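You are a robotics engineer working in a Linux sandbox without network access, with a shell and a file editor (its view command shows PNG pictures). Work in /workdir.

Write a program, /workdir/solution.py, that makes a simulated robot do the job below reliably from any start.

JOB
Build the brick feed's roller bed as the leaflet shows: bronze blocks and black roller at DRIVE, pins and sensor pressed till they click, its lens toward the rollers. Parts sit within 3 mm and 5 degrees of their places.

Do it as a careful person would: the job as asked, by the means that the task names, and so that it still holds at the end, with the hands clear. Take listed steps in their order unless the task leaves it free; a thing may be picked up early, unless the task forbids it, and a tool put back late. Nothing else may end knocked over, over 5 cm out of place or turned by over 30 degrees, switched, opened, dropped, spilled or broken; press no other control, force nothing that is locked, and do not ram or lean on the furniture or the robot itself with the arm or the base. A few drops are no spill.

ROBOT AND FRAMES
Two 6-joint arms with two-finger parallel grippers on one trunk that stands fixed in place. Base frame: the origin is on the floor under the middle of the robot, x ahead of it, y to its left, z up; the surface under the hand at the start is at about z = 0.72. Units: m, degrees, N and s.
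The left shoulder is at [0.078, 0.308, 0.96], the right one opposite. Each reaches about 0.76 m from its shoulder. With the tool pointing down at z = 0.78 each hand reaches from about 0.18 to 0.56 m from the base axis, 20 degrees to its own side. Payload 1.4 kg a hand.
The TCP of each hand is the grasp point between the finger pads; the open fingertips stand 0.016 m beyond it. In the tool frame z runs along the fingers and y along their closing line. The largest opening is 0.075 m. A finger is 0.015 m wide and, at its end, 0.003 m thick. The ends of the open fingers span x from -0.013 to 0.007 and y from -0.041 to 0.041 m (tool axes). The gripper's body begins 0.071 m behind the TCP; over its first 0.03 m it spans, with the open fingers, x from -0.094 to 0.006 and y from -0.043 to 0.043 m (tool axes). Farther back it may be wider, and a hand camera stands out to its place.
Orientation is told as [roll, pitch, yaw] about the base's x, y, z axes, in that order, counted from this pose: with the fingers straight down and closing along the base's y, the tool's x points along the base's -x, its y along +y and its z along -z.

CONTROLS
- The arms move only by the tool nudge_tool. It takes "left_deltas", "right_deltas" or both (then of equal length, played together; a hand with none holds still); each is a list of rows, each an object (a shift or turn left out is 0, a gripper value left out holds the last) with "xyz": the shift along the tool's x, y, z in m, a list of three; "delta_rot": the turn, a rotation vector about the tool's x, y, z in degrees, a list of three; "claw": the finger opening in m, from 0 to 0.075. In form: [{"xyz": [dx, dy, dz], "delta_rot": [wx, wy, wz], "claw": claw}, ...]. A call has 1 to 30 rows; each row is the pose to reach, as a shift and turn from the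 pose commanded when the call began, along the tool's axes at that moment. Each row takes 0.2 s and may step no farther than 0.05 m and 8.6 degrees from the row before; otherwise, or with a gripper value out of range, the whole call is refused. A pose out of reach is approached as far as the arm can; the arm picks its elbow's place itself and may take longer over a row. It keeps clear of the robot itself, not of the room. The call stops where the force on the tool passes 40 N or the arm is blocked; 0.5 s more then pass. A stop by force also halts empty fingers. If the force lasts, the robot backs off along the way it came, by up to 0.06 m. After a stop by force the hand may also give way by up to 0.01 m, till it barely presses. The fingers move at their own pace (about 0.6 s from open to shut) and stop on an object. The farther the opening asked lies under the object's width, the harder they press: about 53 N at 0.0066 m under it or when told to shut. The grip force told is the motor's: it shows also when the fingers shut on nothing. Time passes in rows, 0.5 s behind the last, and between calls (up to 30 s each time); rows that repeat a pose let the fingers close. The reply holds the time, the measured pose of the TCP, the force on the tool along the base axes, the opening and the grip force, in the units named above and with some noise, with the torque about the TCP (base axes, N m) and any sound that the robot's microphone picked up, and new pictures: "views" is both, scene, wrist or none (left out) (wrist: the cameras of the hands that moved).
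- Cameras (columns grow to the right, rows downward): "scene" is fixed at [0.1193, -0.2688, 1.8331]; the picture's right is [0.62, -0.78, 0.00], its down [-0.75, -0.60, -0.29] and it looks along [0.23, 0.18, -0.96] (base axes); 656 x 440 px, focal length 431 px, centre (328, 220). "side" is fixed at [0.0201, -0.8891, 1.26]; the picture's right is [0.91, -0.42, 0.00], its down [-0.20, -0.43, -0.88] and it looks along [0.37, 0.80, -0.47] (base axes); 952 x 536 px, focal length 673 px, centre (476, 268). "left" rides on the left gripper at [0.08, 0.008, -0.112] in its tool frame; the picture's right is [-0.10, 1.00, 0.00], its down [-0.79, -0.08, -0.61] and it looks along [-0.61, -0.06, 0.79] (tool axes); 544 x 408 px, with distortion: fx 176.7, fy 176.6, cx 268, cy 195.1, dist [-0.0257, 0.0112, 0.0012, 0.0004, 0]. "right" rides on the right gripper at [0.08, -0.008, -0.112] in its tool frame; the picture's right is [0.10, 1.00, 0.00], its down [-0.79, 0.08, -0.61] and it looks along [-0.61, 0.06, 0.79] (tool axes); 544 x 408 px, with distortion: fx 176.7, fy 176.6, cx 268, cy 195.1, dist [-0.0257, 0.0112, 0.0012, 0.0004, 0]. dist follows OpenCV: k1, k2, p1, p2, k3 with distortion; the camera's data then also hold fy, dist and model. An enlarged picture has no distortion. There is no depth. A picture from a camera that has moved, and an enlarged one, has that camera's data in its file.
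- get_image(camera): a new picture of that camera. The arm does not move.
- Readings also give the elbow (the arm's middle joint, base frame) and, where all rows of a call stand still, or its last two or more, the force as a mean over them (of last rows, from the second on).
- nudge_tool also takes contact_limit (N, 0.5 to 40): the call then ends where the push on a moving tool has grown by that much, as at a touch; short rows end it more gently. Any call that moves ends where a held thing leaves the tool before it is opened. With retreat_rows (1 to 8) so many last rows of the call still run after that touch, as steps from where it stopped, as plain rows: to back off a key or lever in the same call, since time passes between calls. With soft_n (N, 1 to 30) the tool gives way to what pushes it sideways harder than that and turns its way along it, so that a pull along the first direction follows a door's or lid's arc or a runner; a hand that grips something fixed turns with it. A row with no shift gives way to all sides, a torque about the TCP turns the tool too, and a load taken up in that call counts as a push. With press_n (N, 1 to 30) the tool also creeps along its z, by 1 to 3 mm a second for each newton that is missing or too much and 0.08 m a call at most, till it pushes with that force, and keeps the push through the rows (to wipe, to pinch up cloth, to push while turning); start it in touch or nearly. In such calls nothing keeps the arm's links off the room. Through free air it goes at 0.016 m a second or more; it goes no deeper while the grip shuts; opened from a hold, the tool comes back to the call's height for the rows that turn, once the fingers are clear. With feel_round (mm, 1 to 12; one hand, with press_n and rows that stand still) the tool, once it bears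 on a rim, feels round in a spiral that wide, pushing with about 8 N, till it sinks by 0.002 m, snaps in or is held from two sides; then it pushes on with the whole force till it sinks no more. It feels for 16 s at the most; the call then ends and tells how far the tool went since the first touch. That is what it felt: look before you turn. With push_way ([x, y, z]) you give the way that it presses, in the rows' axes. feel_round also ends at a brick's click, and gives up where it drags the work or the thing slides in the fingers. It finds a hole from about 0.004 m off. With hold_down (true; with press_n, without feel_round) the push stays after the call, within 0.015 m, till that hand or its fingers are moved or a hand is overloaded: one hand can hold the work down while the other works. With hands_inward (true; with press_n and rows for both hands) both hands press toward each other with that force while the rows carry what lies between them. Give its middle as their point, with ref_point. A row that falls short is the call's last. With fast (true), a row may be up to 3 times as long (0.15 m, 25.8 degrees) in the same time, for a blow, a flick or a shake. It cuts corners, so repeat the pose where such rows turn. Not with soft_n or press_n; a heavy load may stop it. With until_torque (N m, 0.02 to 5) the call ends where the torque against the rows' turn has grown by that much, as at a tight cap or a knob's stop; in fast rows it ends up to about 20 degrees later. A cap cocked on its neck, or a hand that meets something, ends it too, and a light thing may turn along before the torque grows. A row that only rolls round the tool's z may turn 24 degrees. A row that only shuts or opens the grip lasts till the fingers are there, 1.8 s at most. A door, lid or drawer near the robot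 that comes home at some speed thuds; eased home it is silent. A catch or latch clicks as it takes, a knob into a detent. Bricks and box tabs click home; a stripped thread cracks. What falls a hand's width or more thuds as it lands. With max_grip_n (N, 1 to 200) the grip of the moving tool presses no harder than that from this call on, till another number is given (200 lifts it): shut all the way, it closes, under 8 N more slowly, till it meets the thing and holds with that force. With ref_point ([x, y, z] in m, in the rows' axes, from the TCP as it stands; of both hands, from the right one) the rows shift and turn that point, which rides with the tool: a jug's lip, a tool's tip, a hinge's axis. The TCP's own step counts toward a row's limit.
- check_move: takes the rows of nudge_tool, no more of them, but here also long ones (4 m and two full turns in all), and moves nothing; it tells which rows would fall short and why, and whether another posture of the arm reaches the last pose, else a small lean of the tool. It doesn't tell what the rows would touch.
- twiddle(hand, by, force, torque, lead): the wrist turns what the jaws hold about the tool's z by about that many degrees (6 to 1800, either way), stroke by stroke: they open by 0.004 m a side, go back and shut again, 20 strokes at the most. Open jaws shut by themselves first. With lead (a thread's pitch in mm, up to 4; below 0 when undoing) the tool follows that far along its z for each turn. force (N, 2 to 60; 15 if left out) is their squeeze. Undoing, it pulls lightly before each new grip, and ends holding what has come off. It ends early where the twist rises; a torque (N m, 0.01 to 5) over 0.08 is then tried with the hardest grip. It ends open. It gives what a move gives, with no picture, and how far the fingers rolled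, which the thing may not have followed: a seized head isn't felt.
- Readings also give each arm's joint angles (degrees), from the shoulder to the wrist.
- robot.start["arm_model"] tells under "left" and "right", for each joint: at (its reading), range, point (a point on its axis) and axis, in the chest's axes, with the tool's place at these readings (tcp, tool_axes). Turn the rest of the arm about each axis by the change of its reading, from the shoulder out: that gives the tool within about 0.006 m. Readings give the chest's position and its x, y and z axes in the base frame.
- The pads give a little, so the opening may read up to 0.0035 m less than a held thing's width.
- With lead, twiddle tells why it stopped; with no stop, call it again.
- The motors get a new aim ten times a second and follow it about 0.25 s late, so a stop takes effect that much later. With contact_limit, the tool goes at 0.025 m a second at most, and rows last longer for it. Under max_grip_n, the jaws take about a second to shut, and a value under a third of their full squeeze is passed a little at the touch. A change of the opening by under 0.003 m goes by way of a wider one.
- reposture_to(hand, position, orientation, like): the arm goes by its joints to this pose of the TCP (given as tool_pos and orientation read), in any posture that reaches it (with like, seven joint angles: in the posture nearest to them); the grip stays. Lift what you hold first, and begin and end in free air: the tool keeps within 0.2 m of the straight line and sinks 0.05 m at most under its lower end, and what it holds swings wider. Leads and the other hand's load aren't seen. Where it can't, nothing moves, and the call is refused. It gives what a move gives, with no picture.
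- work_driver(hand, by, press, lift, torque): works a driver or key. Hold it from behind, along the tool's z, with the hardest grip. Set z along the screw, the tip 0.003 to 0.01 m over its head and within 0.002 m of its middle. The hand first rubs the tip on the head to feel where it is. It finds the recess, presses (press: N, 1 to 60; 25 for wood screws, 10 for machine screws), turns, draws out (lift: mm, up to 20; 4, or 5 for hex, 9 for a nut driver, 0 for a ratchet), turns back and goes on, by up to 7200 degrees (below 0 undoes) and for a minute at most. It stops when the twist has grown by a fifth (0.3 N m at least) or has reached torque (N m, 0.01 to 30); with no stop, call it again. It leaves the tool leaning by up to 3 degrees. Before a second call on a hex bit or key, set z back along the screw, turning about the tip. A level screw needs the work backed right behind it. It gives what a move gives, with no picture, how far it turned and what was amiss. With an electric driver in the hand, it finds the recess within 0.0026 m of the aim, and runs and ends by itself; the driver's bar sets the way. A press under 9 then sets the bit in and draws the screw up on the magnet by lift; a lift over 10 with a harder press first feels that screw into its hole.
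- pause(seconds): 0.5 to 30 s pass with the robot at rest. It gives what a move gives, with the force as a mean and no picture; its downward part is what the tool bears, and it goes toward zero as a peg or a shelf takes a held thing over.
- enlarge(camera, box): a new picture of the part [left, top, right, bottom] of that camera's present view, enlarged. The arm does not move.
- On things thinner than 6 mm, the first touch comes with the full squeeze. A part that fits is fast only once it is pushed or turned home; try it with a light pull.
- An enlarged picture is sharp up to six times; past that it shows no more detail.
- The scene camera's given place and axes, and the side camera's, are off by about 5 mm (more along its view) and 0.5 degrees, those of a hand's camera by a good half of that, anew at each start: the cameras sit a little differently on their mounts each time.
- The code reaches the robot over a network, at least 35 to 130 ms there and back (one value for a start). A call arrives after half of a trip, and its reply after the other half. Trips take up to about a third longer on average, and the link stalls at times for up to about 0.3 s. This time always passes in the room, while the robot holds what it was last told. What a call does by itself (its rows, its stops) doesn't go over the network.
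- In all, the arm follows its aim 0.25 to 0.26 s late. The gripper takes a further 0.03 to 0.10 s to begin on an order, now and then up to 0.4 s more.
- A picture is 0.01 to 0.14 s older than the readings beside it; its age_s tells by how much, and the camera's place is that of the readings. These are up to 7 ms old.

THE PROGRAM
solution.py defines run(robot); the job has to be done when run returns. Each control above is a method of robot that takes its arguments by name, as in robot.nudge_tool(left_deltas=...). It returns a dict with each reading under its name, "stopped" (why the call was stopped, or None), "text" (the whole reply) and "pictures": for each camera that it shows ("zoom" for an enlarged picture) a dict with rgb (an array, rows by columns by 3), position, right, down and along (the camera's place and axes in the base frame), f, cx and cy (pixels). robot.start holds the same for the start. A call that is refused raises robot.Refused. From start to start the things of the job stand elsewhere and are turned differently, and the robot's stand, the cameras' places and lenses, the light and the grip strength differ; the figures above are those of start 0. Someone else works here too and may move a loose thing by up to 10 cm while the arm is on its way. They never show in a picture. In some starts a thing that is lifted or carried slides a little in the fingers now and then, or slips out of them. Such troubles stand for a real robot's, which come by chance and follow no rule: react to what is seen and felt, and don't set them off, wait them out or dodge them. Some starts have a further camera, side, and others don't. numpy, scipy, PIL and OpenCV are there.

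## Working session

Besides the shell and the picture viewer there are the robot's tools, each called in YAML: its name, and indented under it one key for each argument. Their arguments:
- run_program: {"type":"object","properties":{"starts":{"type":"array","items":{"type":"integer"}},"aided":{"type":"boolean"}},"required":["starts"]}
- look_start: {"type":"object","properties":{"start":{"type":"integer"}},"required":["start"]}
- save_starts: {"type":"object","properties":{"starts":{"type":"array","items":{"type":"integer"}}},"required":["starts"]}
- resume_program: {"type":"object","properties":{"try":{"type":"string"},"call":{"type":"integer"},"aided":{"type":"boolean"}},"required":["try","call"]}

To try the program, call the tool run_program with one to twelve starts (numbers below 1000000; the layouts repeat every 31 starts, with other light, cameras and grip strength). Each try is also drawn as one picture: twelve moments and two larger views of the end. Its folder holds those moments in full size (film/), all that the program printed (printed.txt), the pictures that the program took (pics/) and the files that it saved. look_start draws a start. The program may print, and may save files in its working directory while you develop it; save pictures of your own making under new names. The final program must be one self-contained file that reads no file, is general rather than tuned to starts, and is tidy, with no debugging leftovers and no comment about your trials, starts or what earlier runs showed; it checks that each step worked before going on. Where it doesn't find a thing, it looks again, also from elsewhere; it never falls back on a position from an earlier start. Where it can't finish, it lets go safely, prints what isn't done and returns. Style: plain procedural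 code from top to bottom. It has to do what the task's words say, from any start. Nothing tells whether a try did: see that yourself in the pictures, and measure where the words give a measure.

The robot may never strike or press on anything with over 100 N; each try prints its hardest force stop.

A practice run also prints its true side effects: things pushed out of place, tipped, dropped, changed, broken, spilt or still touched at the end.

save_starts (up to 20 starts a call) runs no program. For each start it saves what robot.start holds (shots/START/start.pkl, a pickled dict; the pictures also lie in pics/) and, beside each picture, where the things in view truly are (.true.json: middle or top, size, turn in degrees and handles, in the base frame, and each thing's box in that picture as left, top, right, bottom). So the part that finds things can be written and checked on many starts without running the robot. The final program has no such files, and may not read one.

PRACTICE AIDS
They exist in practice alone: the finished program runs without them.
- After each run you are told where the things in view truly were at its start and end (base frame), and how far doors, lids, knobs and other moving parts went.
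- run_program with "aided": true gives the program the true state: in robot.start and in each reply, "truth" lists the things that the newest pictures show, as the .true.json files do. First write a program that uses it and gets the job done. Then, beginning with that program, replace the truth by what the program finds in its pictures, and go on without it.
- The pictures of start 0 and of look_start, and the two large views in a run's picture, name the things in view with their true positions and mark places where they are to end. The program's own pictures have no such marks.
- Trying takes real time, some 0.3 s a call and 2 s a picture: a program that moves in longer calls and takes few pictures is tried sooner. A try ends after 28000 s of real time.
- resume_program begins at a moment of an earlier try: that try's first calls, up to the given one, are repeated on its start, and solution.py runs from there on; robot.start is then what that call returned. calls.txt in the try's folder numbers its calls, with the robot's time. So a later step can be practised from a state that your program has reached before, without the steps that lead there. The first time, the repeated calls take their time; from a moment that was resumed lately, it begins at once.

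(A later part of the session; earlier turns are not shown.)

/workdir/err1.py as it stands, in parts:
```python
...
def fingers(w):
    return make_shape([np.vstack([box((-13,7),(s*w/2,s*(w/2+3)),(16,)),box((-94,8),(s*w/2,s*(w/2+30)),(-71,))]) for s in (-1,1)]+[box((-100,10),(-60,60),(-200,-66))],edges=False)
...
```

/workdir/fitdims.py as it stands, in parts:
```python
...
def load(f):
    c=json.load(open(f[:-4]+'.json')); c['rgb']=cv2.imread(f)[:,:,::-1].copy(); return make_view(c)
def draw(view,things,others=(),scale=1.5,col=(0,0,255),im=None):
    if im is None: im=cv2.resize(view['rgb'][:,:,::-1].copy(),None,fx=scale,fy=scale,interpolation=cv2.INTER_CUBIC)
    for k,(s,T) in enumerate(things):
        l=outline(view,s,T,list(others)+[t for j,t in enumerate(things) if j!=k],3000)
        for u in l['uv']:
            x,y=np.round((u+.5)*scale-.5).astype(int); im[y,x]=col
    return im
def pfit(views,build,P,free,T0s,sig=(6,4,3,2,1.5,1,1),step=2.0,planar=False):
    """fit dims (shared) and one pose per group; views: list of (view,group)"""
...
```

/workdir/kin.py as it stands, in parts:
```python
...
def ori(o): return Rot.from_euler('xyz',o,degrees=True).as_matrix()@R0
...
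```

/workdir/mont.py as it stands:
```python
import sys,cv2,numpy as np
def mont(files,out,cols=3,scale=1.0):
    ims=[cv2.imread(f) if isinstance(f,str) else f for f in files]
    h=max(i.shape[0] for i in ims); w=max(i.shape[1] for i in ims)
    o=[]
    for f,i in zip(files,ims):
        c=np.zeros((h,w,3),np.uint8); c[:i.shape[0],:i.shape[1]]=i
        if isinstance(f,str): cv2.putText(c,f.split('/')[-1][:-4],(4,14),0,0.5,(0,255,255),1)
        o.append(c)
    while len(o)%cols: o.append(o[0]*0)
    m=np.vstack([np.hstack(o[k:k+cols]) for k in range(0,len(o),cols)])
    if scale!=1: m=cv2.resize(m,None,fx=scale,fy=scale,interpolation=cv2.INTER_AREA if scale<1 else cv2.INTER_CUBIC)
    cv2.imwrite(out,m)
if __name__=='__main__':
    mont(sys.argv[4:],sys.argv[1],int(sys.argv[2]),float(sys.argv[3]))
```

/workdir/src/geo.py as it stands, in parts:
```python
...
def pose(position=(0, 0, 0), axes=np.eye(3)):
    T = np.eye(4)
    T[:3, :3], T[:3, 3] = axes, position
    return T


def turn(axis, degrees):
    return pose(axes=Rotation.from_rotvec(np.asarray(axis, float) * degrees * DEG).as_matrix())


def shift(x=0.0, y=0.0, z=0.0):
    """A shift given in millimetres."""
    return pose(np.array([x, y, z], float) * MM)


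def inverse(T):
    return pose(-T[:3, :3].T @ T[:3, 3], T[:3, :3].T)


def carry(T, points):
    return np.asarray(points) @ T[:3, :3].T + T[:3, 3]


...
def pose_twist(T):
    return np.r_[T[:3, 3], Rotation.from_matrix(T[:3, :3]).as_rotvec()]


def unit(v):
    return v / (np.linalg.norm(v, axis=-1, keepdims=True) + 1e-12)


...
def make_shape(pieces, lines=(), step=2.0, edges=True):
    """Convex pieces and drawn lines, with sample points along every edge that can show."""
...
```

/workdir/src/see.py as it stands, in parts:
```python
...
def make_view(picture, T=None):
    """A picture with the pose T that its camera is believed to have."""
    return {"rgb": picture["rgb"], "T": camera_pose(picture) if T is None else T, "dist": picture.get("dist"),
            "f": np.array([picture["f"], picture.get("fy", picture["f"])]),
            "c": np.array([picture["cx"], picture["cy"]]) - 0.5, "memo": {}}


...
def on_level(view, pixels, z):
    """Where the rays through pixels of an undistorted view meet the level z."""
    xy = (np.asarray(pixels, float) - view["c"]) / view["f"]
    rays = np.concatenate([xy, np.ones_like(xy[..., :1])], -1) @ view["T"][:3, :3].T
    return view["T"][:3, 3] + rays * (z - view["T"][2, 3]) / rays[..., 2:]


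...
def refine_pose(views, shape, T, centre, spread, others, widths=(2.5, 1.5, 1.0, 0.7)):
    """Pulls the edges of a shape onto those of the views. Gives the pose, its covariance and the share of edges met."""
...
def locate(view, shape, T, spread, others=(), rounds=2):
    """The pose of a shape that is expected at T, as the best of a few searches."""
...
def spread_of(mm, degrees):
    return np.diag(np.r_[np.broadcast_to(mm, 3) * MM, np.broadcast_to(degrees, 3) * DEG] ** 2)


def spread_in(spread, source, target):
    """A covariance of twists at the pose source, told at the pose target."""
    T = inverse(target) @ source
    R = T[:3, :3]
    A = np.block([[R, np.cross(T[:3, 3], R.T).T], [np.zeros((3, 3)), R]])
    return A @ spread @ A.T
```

View /workdir/pics/a.png

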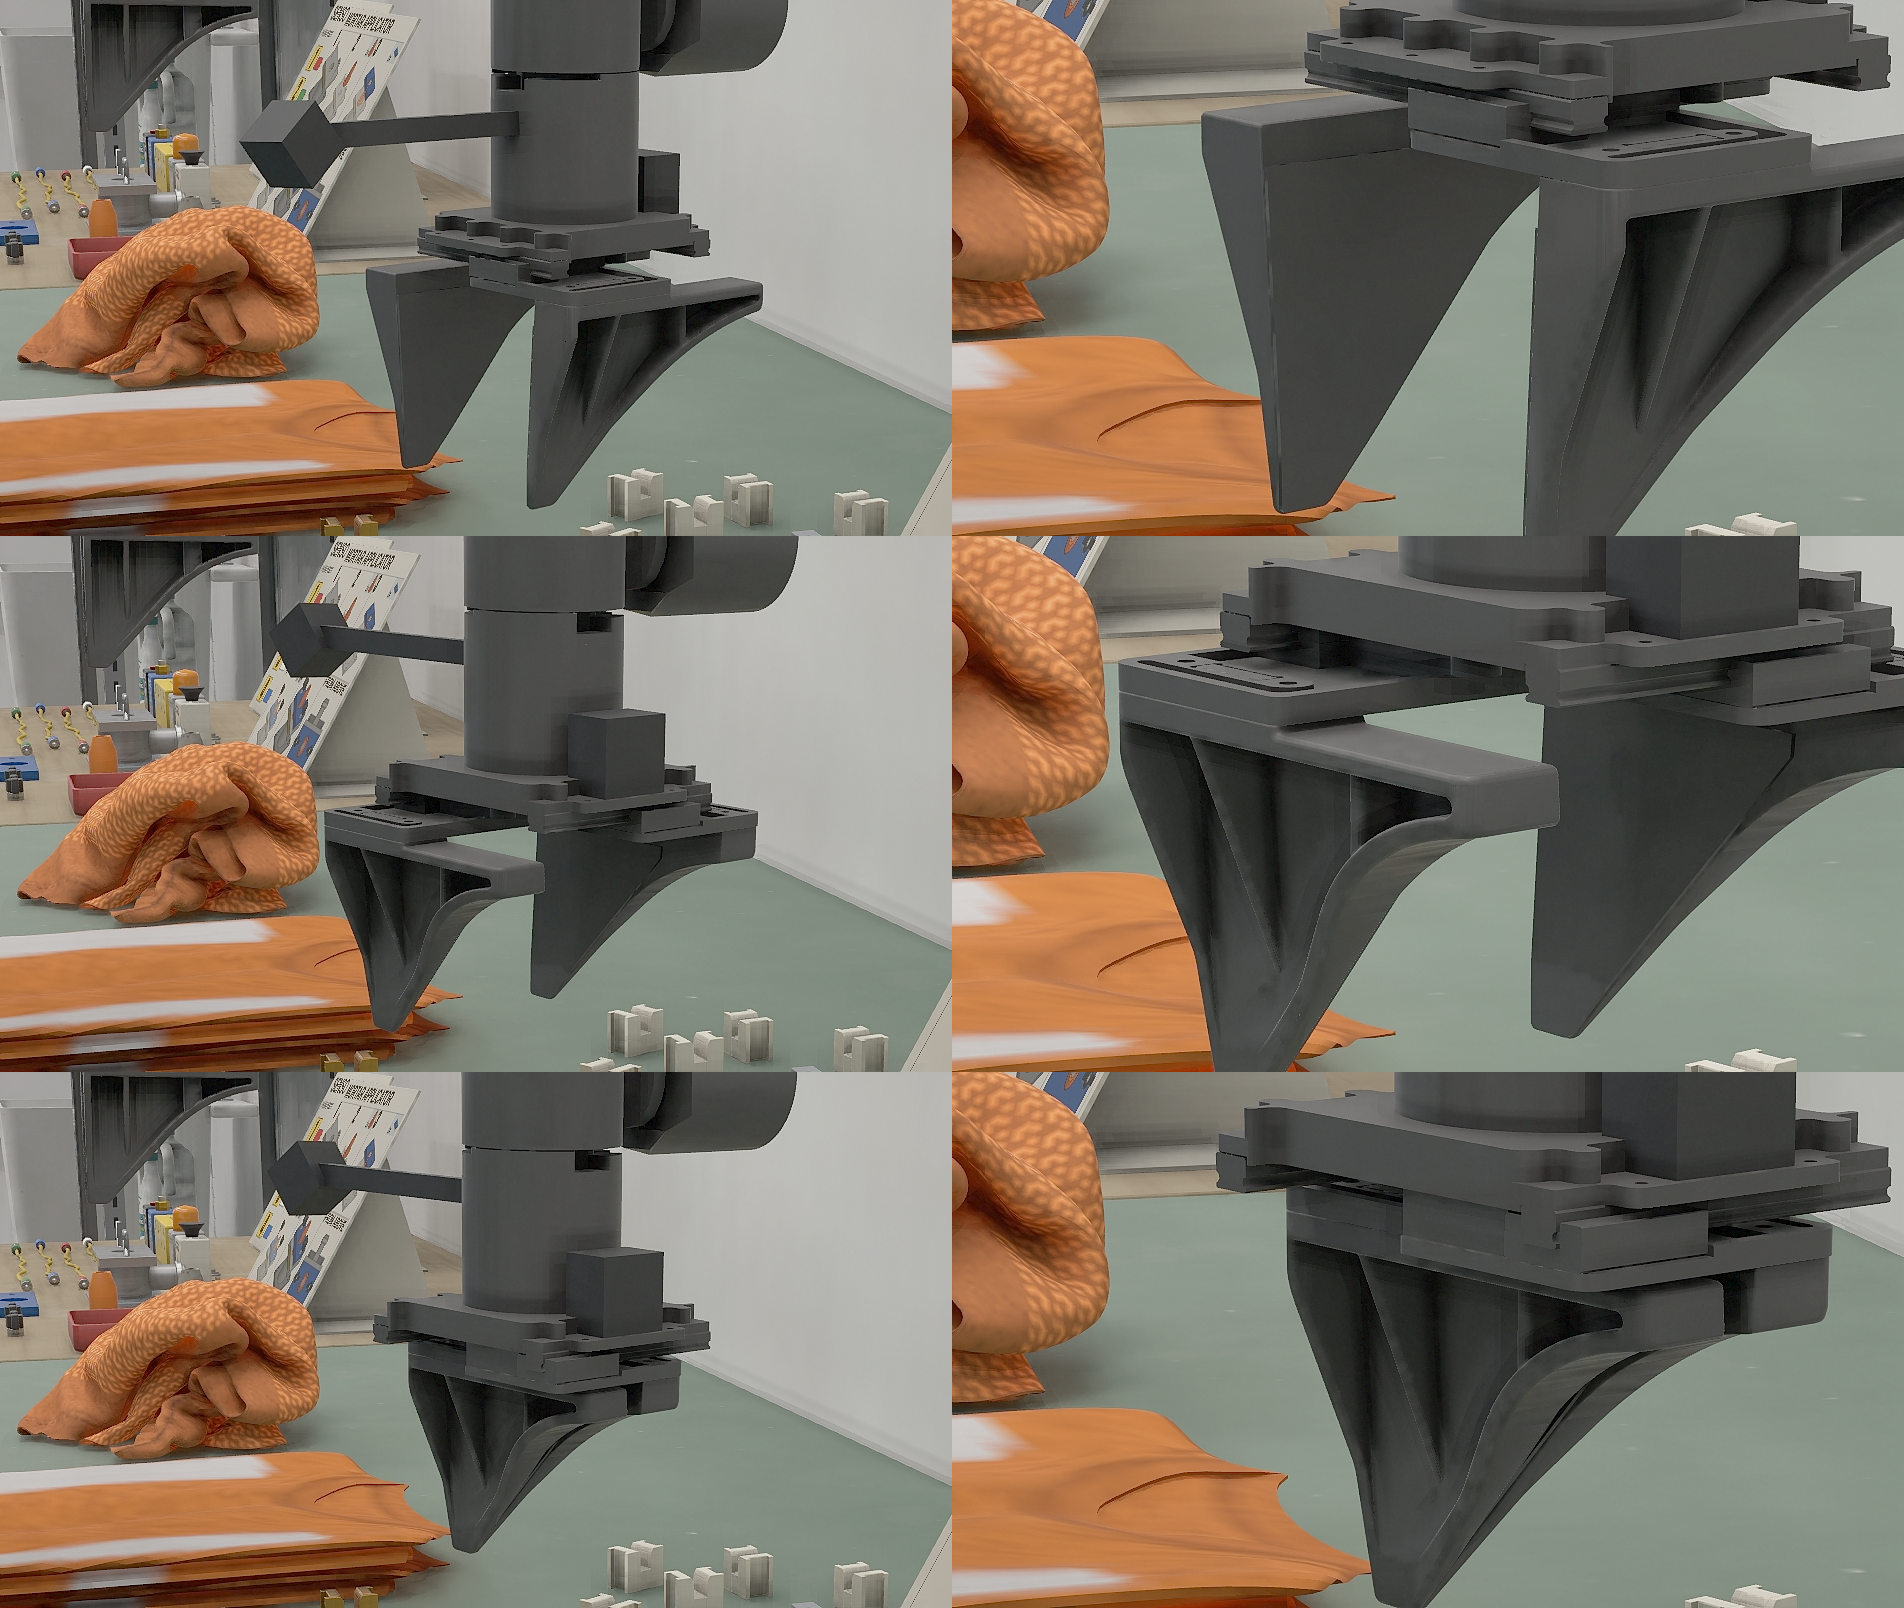

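View /workdir/pics/b.png

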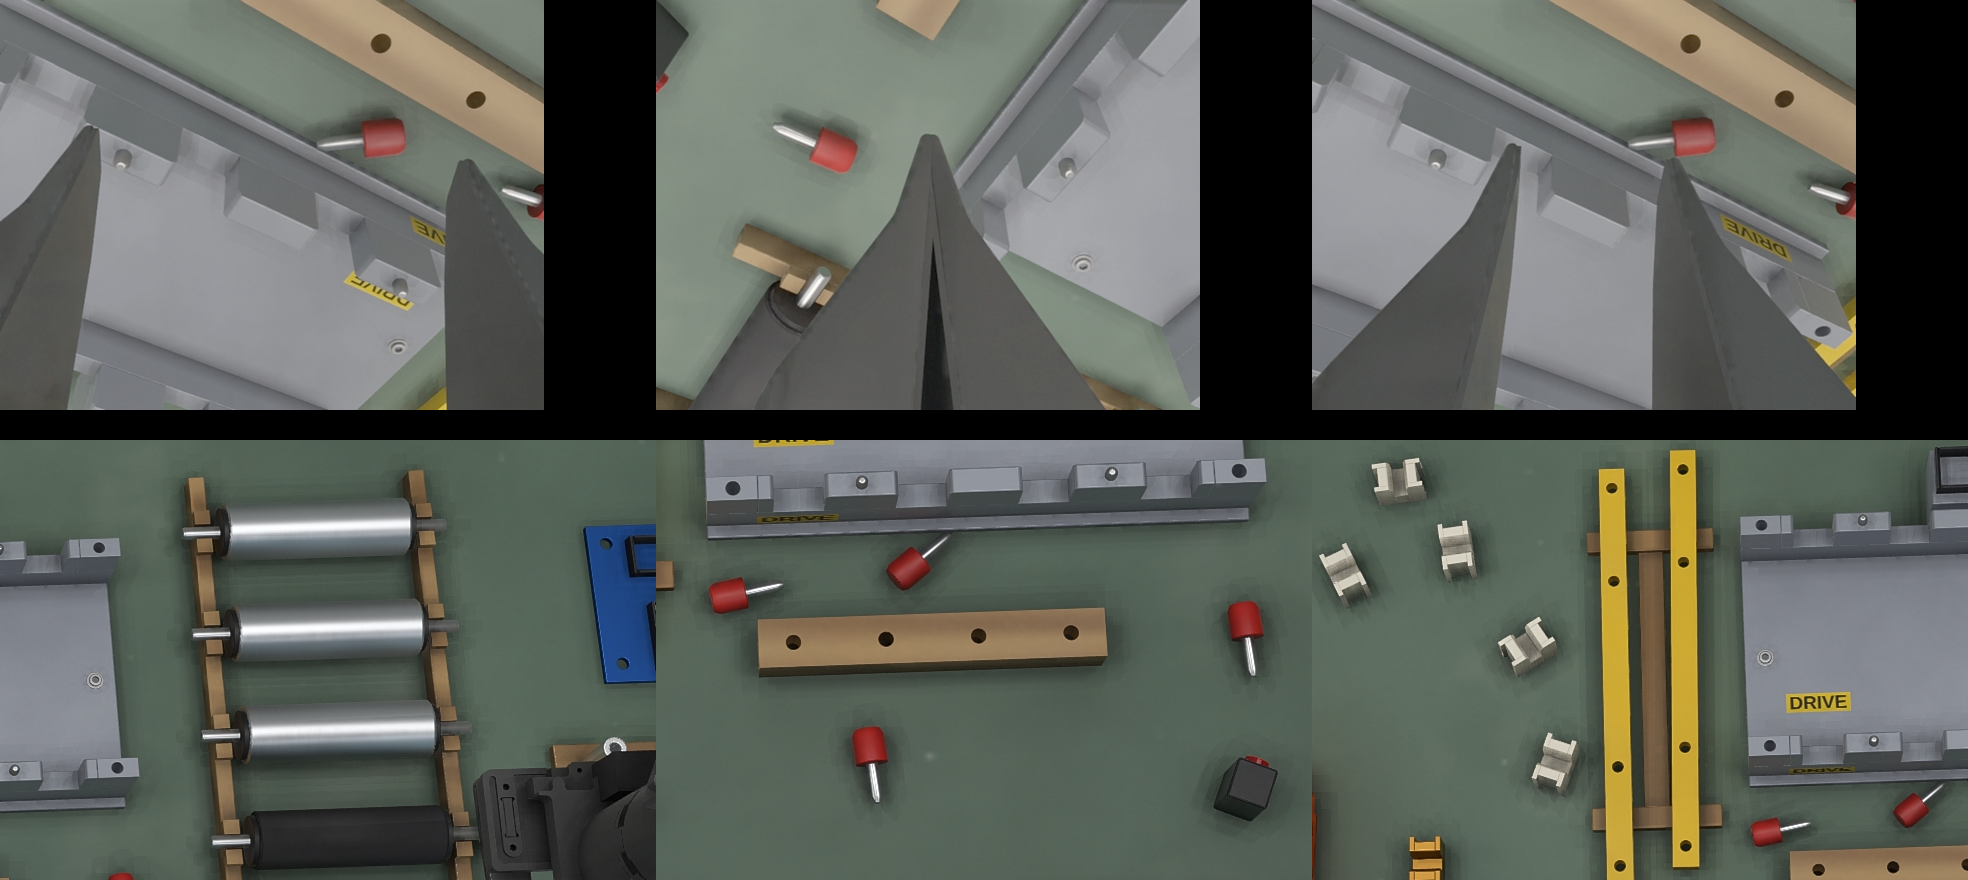

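```bash
cd /workdir; cat > fing.py <<'EOF'
exec(open('err1.py').read().split("if __name__=='__main__':\n  out")[0])
np.set_printoptions(suppress=True,linewidth=200,precision=1)
run='005_start17'
L=pickle.load(open(f'runs/{run}/log.pkl','rb')); F=pose(L[1][1])
Z=[r['pictures']['zoom'] for k,r in L if k=='zoom']
G=[r for k,r in L if k=='go' and r['pictures'] and abs(r['cmd'][1][2]-0.88)<1e-6]
side=make_view(L[0][1]['pictures']['side']); T,C,s=locate(side,sh,F,spread_of(5,0.6)); print('side',s); fix=F@inverse(T)
Hs=[]
for r in G:
    h='right'; v=make_view(r['pictures'][h]); H=pose(r[h+'_tool_pos'],kin.ori(r[h+'_orientation']))
    T,C,s=locate(v,sh,F,spread_in(spread_of(5,2.5),H,F),[(fingers(r[h+'_width']*1000),H)],3); Hs.append(F@inverse(T)@H@shift(-2,1.5,-2.5)); print(s,r[h+'_width'],carry(inverse(H),v['T'][:3,3])/MM)
def ray(z,u,v,k):
    vw=make_view(Z[z]); T=inverse(Hs[k])@fix@vw['T']; d=T[:3,:3]@np.r_[(np.array([u,v])-vw['c'])/vw['f'],1]; return T[:3,3]/MM,unit(d)
def pl(z,u,v,k,ax,val):
    o,d=ray(z,u,v,k); return o+d*(val-o[ax])/d[ax]
print('far finger inner, yaw25'); 
for u,v in [(328,512),(379,503),(535,240),(588,188),(310,125),(312,165)]: print(pl(6,u,v,0,1,37.5))
print('far finger camera face'); 
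for u,v in [(251,115),(251,150),(318,400),(322,505),(310,125)]: print(pl(6,u,v,0,0,6))
print('far finger inner, yaw-65')
for u,v in [(581,490),(626,500),(593,170),(720,400),(800,315),(860,265),(840,200),(840,220)]: print(pl(9,u,v,1,1,37.5))
print('near finger outer yaw25 z5')
for u,v in [(762,285),(762,303),(735,279),(720,325),(680,345),(640,385),(590,445),(545,505),(528,505)]: print(pl(5,u,v,0,1,-50),pl(5,u,v,0,1,-40))
def tr(obs):
    A=np.zeros((3,3));b=np.zeros(3)
    for o,d in obs: M=np.eye(3)-np.outer(d,d);A+=M;b+=M@o
    return np.linalg.solve(A,b)
print('cam centre',tr([ray(5,292,144,0),ray(8,307,104,1)]),'size',(pl(5,240,146,0,1,0),pl(5,345,150,0,1,0),pl(5,278,100,0,1,0),pl(5,305,189,0,1,0)))
print('motor',[pl(5,u,v,0,1,0) for u,v in [(492,75),(638,75),(492,205),(638,205),(788,20),(740,70),(520,122),(680,153),(710,245),(418,232)]])
from mont import mont
ims=[]
EOF
python3 fing.py
```

```text
side 0.945
0.89 0.075 [  80.2   -7.7 -111.9]
0.8783333333333333 0.075 [  79.8   -8.  -111.5]
0.8883333333333333 0.0003 [  79.7   -8.1 -111.6]
0.9016666666666666 0.0003 [  80.8   -7.9 -111.3]
0.9266666666666666 0.0299 [  80.7   -7.8 -111.4]
far finger inner, yaw25
[ 7.5 37.5 16.7]
[-5.2 37.5 16.9]
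[-45.6  37.5 -32.1]
[-59.7  37.5 -41.3]
[ 11.   37.5 -61.4]
[ 10.6  37.5 -53.5]
far finger camera face
[  6.   63.8 -59.4]
[  6.   64.  -52.3]
[ 6.  42.5 -5.1]
[ 6.  41.5 16.3]
[  6.   44.2 -60. ]
far finger inner, yaw-65
[ 6.  37.5 16.5]
[-7.6 37.5 15.9]
[  2.8  37.5 -49. ]
[-34.5  37.5  -9.3]
[-56.2  37.5 -29.6]
[-71.8  37.5 -41.6]
[-66.2  37.5 -53. ]
[-66.3  37.5 -49.2]
near finger outer yaw25 z5
[-102.7  -50.   -57.6] [-113.3  -40.   -55.1]
[-103.1  -50.   -50.3] [-113.7  -40.   -47.7]
[-87.3 -50.  -61.5] [-97.6 -40.  -59.1]
[-79.8 -50.  -44.2] [-90.  -40.  -41.5]
[-58.3 -50.  -39. ] [-68.1 -40.  -36.1]
[-37.8 -50.  -26.1] [-47.2 -40.  -23.1]
[-12.8 -50.   -6.7] [-21.8 -40.   -3.3]
[  9.  -50.   12.6] [  0.4 -40.   16.4]
[ 17.1 -50.   11.2] [  8.7 -40.   14.9]
cam centre [  88.6   -9.4 -119.9] size (array([ 103.3,    0. , -119.3]), array([  60.2,    0. , -115.4]), array([  87.6,    0. , -134. ]), array([  77.4,    0. , -103. ]))
motor [array([  -6.4,    0. , -139.1]), array([ -80.4,    0. , -136.5]), array([ -6.5,   0. , -91. ]), array([-81.8,   0. , -85.2]), array([-165.7,    0. , -156.2]), array([-137.9,    0. , -136.5]), array([ -20. ,    0. , -121.2]), array([-104.6,    0. , -104.5]), array([-123.3,    0. ,  -65.3]), array([ 28.4,   0. , -83.7])]
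```

```bash
cd /workdir; cat > dims2.py <<'EOF'
exec(open('err1.py').read().split("if __name__=='__main__':\n  out")[0])
np.set_printoptions(suppress=True,linewidth=200,precision=1)
FR=sh
def fixed(files,ref,F):
    vs=[load(f) for f in files]; T,C,s=locate(load(ref),FR,F,spread_of(5,0.6)); T,C,s=refine_pose(vs,FR,T,F,spread_of(5,0.6),[],(4,2.5,1.5,1,.7))
    print('fix',s,pose_twist(inverse(F)@T)*1000)
    for v in vs: v['T']=inverse(T)@v['T']
    return vs
F3=pose((0.52,-0.06,0.72))
sc=fixed([f'runs/003_start3/pics/{k:03d}_zoom.png' for k in range(1,11)],'runs/003_start3/pics/000_scene.png',F3)
sd=fixed([f'runs/004_start3/pics/{k:03d}_zoom.png' for k in range(1,7)],'runs/004_start3/pics/000_side.png',F3)
def ray(v,u,w):
    d=v['T'][:3,:3]@np.r_[(np.array([u,w])-v['c'])/v['f'],1]; return v['T'][:3,3]/MM,unit(d)
def tr(*obs):
    A=np.zeros((3,3));b=np.zeros(3)
    for x in obs: o,d=ray(*x); M=np.eye(3)-np.outer(d,d);A+=M;b+=M@o
    return np.linalg.solve(A,b)
def block(P):
    g=type('G',(),P); pcs=[box((-g.n,g.n),(-g.w,g.w),(0,g.nb))]
    for s in (-1,1):
        for e,y in ((g.c,(-g.g,g.g)),(g.l,(g.g,g.w)),(g.l,(-g.w,-g.g))):
            pcs.append(np.vstack([box((s*g.n,s*e),y,(0,g.h-g.cz)),box((s*(g.n+g.cx),s*e),y,(g.h,))]))
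    return pcs,[]
def pin(P):
    g=type('G',(),P)
    return [rod([(0,g.R),(g.h1,g.R),(g.h,g.R2)]),rod([(0,g.r),(-g.l1,g.r),(-g.l,g.r2)],sides=12)],[]
def sensor(P):
    g=type('G',(),P)
    return [box((-g.a,g.a),(-g.b,g.b),(0,g.h)),rod([(g.a,g.r),(g.a+g.t,g.r)],0,(0,0,g.lz))],[]
if __name__=='__main__':
    L=pickle.load(open('runs/004_start3/log.pkl','rb'))
    B=lambda x,y,a:pose((x-0.52,y+0.06,0))@turn(EZ,a)
    views=[(sd[3],0),(sc[9],0),(sd[3],1),(sc[9],1),(sd[4],2),(sc[7],2),(sd[4],3),(sc[7],3)]
    T0={0:B(.556,.24,-79),1:B(.629,.21,53),2:B(.434,.207,-84),3:B(.433,.256,109)}
    views=[(v,i) for i,(v,g) in enumerate(views)]; T0={i:T0[i//2] for i in range(8)}
    Pb=dict(n=4.3,w=9,nb=12,c=12,g=6,l=15,h=26,cz=5,cx=2.5)
    T0={i:locate(v,make_shape(*block(Pb),step=1),T0[i],spread_of(1.5,1))[0] for v,i in views}
    Pb,Ts,s=pfit(views,block,Pb,[k for k in Pb if k not in 'l'],T0,sig=(3,2,1.5,1,1),step=0.7)
    print([ (Ts[i][:3,3]/MM) for i in Ts])
    ims=[draw(sd[3],[(s,Ts[0]),(s,Ts[2])],scale=2)[300:800,:1200]]
    Pp=dict(R=8,R2=6.5,h=18,h1=14,r=3,r2=1.5,l=19,l1=15)
    T=B(.28,-.043,87)@shift(0,0,8)@turn(EX,90)
    T=locate(sd[5],make_shape(*pin(Pp),step=1),T,spread_of(2,2))[0]
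    Pp,Ts,s=pfit([(sd[5],0)],pin,Pp,[k for k in Pp if k!='R'],{0:T},sig=(4,3,2,1.5,1,1),step=0.7); print(Ts[0][:3,3]/MM)
    a=on_level(sd[5],[(227,219),(279,205),(198,192)],0)/MM; print('sensor base',a,np.linalg.norm(a[0]-a[1]),np.linalg.norm(a[0]-a[2]))
    Ps=dict(a=9,b=9,h=45,r=5,t=3,lz=35); d=a[0]-a[1]
    T=pose((a[1]+a[2])/2*MM)@turn(EZ,np.degrees(np.arctan2(d[1],d[0])))
    Ps,T2,s2=pfit([(sd[5],0)],sensor,Ps,list(Ps),{0:T},sig=(8,6,4,3,2,1.5,1,1),step=0.7);print(T2[0][:3,3]/MM)
    ims.append(draw(sd[5],[(s,Ts[0]),(s2,T2[0])],scale=2)[100:700,:1200])
    cv2.imwrite('pics/a.png',np.vstack(ims))
    print('holder top',tr((sc[5],308,378),(sd[0],557,11)),tr((sc[7],373,376),(sd[0],720,272)),tr((sc[7],362,410),(sd[0],801,252)),'hole',tr((sc[5],263,387),(sd[0],542,40)),tr((sc[7],391,400),(sd[0],734,234)),'pin top',tr((sc[5],171,335),(sd[0],600,48)))
    print('leaflet bottom',on_level(sc[2],[(98,178)],0)/MM,on_level(sc[3],[(390,388)],0)/MM)
    print('rack',on_level(sc[8],[(250,6),(265,10),(123,366),(137,371),(446,80),(458,84)],0.016)/MM, 'tri',tr((sc[8],258,8),(sd[2],192,118)))
    print('shaft',on_level(sc[8],[(229,44),(461,131),(137,303),(262,60),(430,118)],0.02)/MM, 'pulley',on_level(sc[8],[(380,404),(404,412),(398,386),(386,428)],0.02)/MM)
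    print('rest',on_level(sc[7],[(343,69),(443,107),(438,121),(378,104),(397,110),(265,292),(259,307)],0.008)/MM)
    print('socket in',[on_level(sd[2],[p],z)/MM for p,z in [((353,244),.056),((435,222),.056)]], on_level(sc[4],[(391,129),(435,146),(376,160),(421,176)],0.0475)/MM)
EOF
python3 dims2.py | grep -v "^[2-8] \|^1.5 "
```

```text
fix 0.9328287606433302 [-0.5 -2.8  2.6  2.  -5.5 -4.7]
fix 0.8721951219512195 [-2.3 -1.   1.3  1.1  5.1 -2. ]
1 inl 0.98 {'n': 4.4, 'w': 9.25, 'nb': 12.42, 'c': 12.05, 'g': 6.38, 'h': 25.52, 'cz': 3.48, 'cx': 1.67}
1 inl 0.98 {'n': 4.4, 'w': 9.25, 'nb': 12.44, 'c': 12.06, 'g': 6.39, 'h': 25.52, 'cz': 3.5, 'cx': 1.67}
[array([ 35.5, 299.1,  -2.5]), array([ 35.8, 300.5,  -0.6]), array([108. , 265.1,  -5.4]), array([109. , 270.4,  -1.4]), array([-86.6, 266.2,  -2.4]), array([-87.2, 267. ,   1.1]), array([-86.8, 315.6,  -2.3]), array([-88. , 315.6,   3.8])]
1 inl 1.0 {'R2': 6.59, 'h': 17.16, 'h1': 13.84, 'r': 2.73, 'r2': 1.57, 'l': 20.09, 'l1': 16.0}
1 inl 1.0 {'R2': 6.6, 'h': 17.2, 'h1': 13.95, 'r': 2.73, 'r2': 1.57, 'l': 20.19, 'l1': 16.24}
[-251.7   -8.4   -9. ]
sensor base [[-189.8  -61.4    0. ]
 [-208.2  -62.6    0. ]
 [-189.6  -83.5    0. ]] 18.468193070015573 22.11157948637392
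1 inl 0.98 {'a': 9.78, 'b': 9.98, 'h': 41.15, 'r': 1.09, 't': 1.26, 'lz': 32.55}
1 inl 0.97 {'a': 9.79, 'b': 10.05, 'h': 41.14, 'r': 1.0, 't': 1.08, 'lz': 32.29}
[-206.4  -90.8  -10.9]
holder top [-139.6  -52.1   29.1] [-128.6  112.8   22.1] [-153.3  110.2   20.2] hole [-139.9  -40.1   21.9] [-140.    95.1   22. ] pin top [-139.6    5.6   39.3]
leaflet bottom [[155.8 223.1   0. ]] [[ 145.4 -198.1    0. ]]
rack [[ 126.4 -188.6   16. ]
 [ 127.6 -199.2   16. ]
 [-152.2 -189.1   16. ]
 [-151.6 -198.5   16. ]
 [ 127.1 -330.    16. ]
 [ 127.5 -338.4   16. ]] tri [ 128.8 -194.7   14.1]
shaft [[  90.6 -183.2   20. ]
 [  92.6 -348.1   20. ]
 [-110.  -183.5   20. ]
 [  88.3 -207.9   20. ]
 [  93.3 -326.2   20. ]] pulley [[-110.3 -348.1   20. ]
 [-109.1 -363.7   20. ]
 [ -94.4 -355.6   20. ]
 [-123.7 -355.9   20. ]]
rest [[  84.2  232.1    8. ]
 [  84.8  152.     8. ]
 [  72.8  150.9    8. ]
 [  68.   196.7    8. ]
 [  69.1  181.9    8. ]
 [ -98.8  209.6    8. ]
 [-110.7  208.7    8. ]]
socket in [array([[112.2,  -6.5,  56. ]]), array([[90.7, -8.6, 56. ]])] [[111.5  10.1  47.5]
 [111.4 -12.   47.5]
 [ 93.4  10.9  47.5]
 [ 94.1 -11.4  47.5]]
```

View /workdir/pics/a.png

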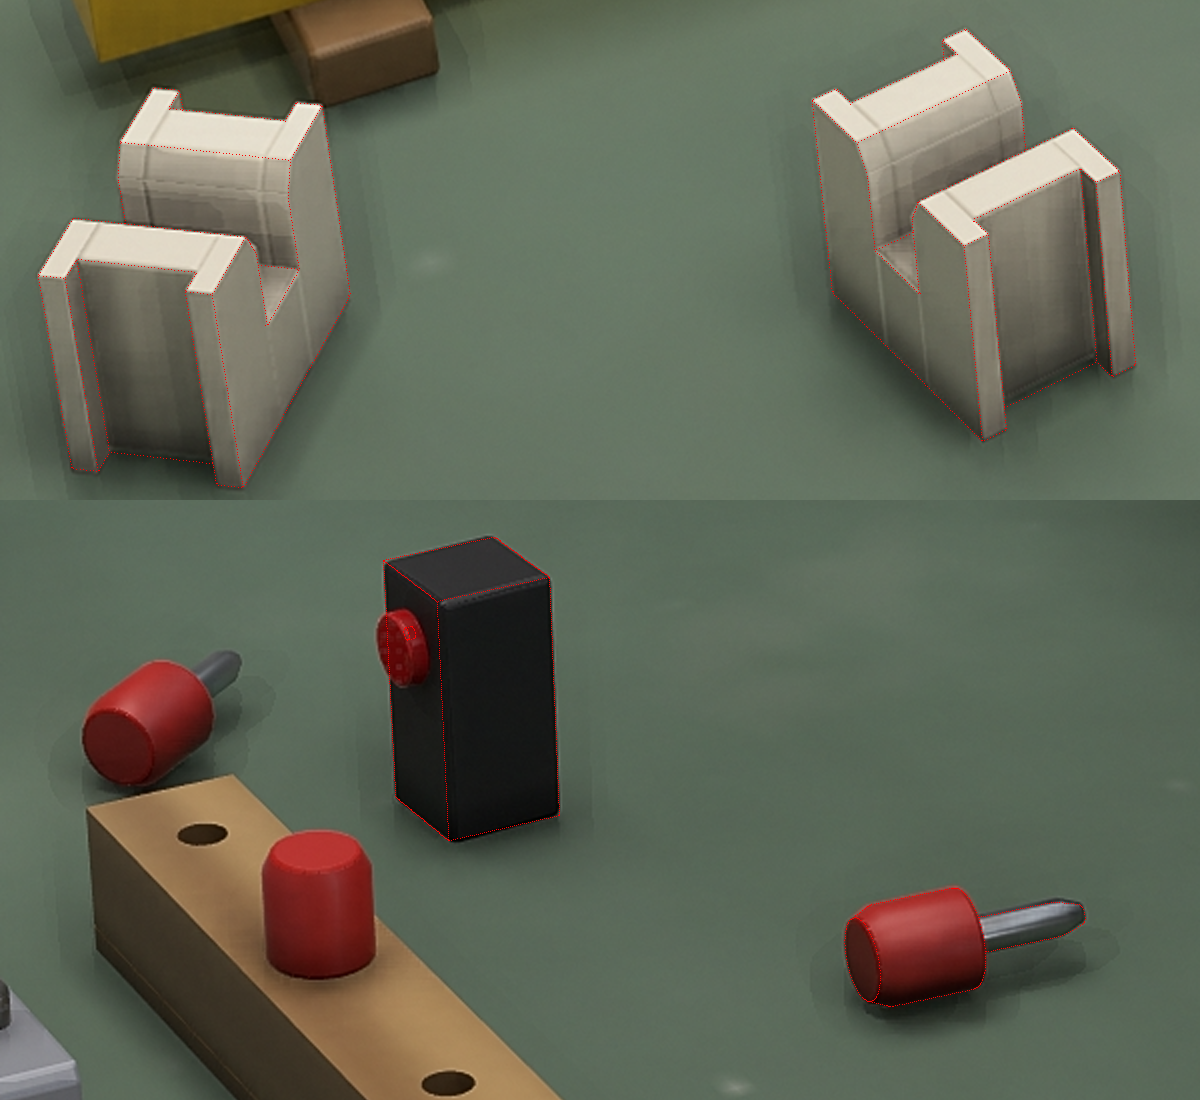

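```bash
cd /workdir; cat > t1.py <<'EOF'
exec(open('dims2.py').read().split("def block")[0])
for i in range(20):
    th=json.load(open(f'shots/{i}/pics/000_scene.true.json'))['things']
    o=[]
    for x in th:
        if 'block' in x['name']:
            c=x['centre']; r=np.hypot(c[0]-.06,c[1]-.3); az=np.degrees(np.arctan2(c[1]-.3,c[0]-.06)); rr=np.hypot(c[0]-.06,c[1]+.3)
            if min(r,rr)>0.645: o.append((c[:2],round(r,3),round((x['yaw']-az+90)%180-90)))
            if x['tilt']: print('tilted',i,x)
    if o: print(i,o)
a=load('shots/0/pics/000_scene.png'); b=load('shots/0/pics/000_side.png')
print('platform front right top',tr((a,402,386),(b,405,415)),'left',tr((a,122,153),(b,228,148)),'thick',tr((a,402,386),(b,407,468)))
def plane(v,u,w,ax,val):
    o,d=ray(v,u,w); return o+d*(val-o[ax])/d[ax]
p=tr((a,402,386),(b,405,415)); print(plane(b,407,468,0,p[0]))
print('leaflet TL',tr((a,421,32),(b,680,92)),'TR',tr((a,582,125),(b,914,165)),'BL',tr((a,375,130),(b,595,244)),'BR',tr((a,504,213),(b,785,368)))
print('shirt',tr((a,262,136),(b,436,200)))
EOF
python3 t1.py
```

```text
fix 0.9328287606433302 [-0.5 -2.8  2.6  2.  -5.5 -4.7]
fix 0.8721951219512195 [-2.3 -1.   1.3  1.1  5.1 -2. ]
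0 [([0.746, 0.074], np.float64(0.722), -13)]
1 [([0.705, 0.319], np.float64(0.645), -15), ([0.768, 0.25], np.float64(0.71), -76)]
4 [([0.704, 0.23], np.float64(0.648), -2), ([0.764, 0.142], np.float64(0.722), 86)]
5 [([0.714, 0.228], np.float64(0.658), -44)]
8 [([0.768, 0.14], np.float64(0.726), 66)]
11 [([0.794, 0.211], np.float64(0.739), 47)]
12 [([0.715, 0.267], np.float64(0.656), -74)]
13 [([0.686, 0.05], np.float64(0.674), -38)]
14 [([0.74, 0.328], np.float64(0.681), 88)]
16 [([0.697, -0.028], np.float64(0.716), -78)]
platform front right top [ 162.1 -434.1  859.4] left [140.1 423.2 862.6] thick [ 161.5 -442.8  804.4]
[ 162.1 -424.   785.8]
leaflet TL [821.1  11.1 987.2] TR [ 835.7 -404.7  988.4] BL [672.    4.2 733.4] BR [ 687.2 -413.2  735.9]
shirt [449.3 222.9 773.6]
```

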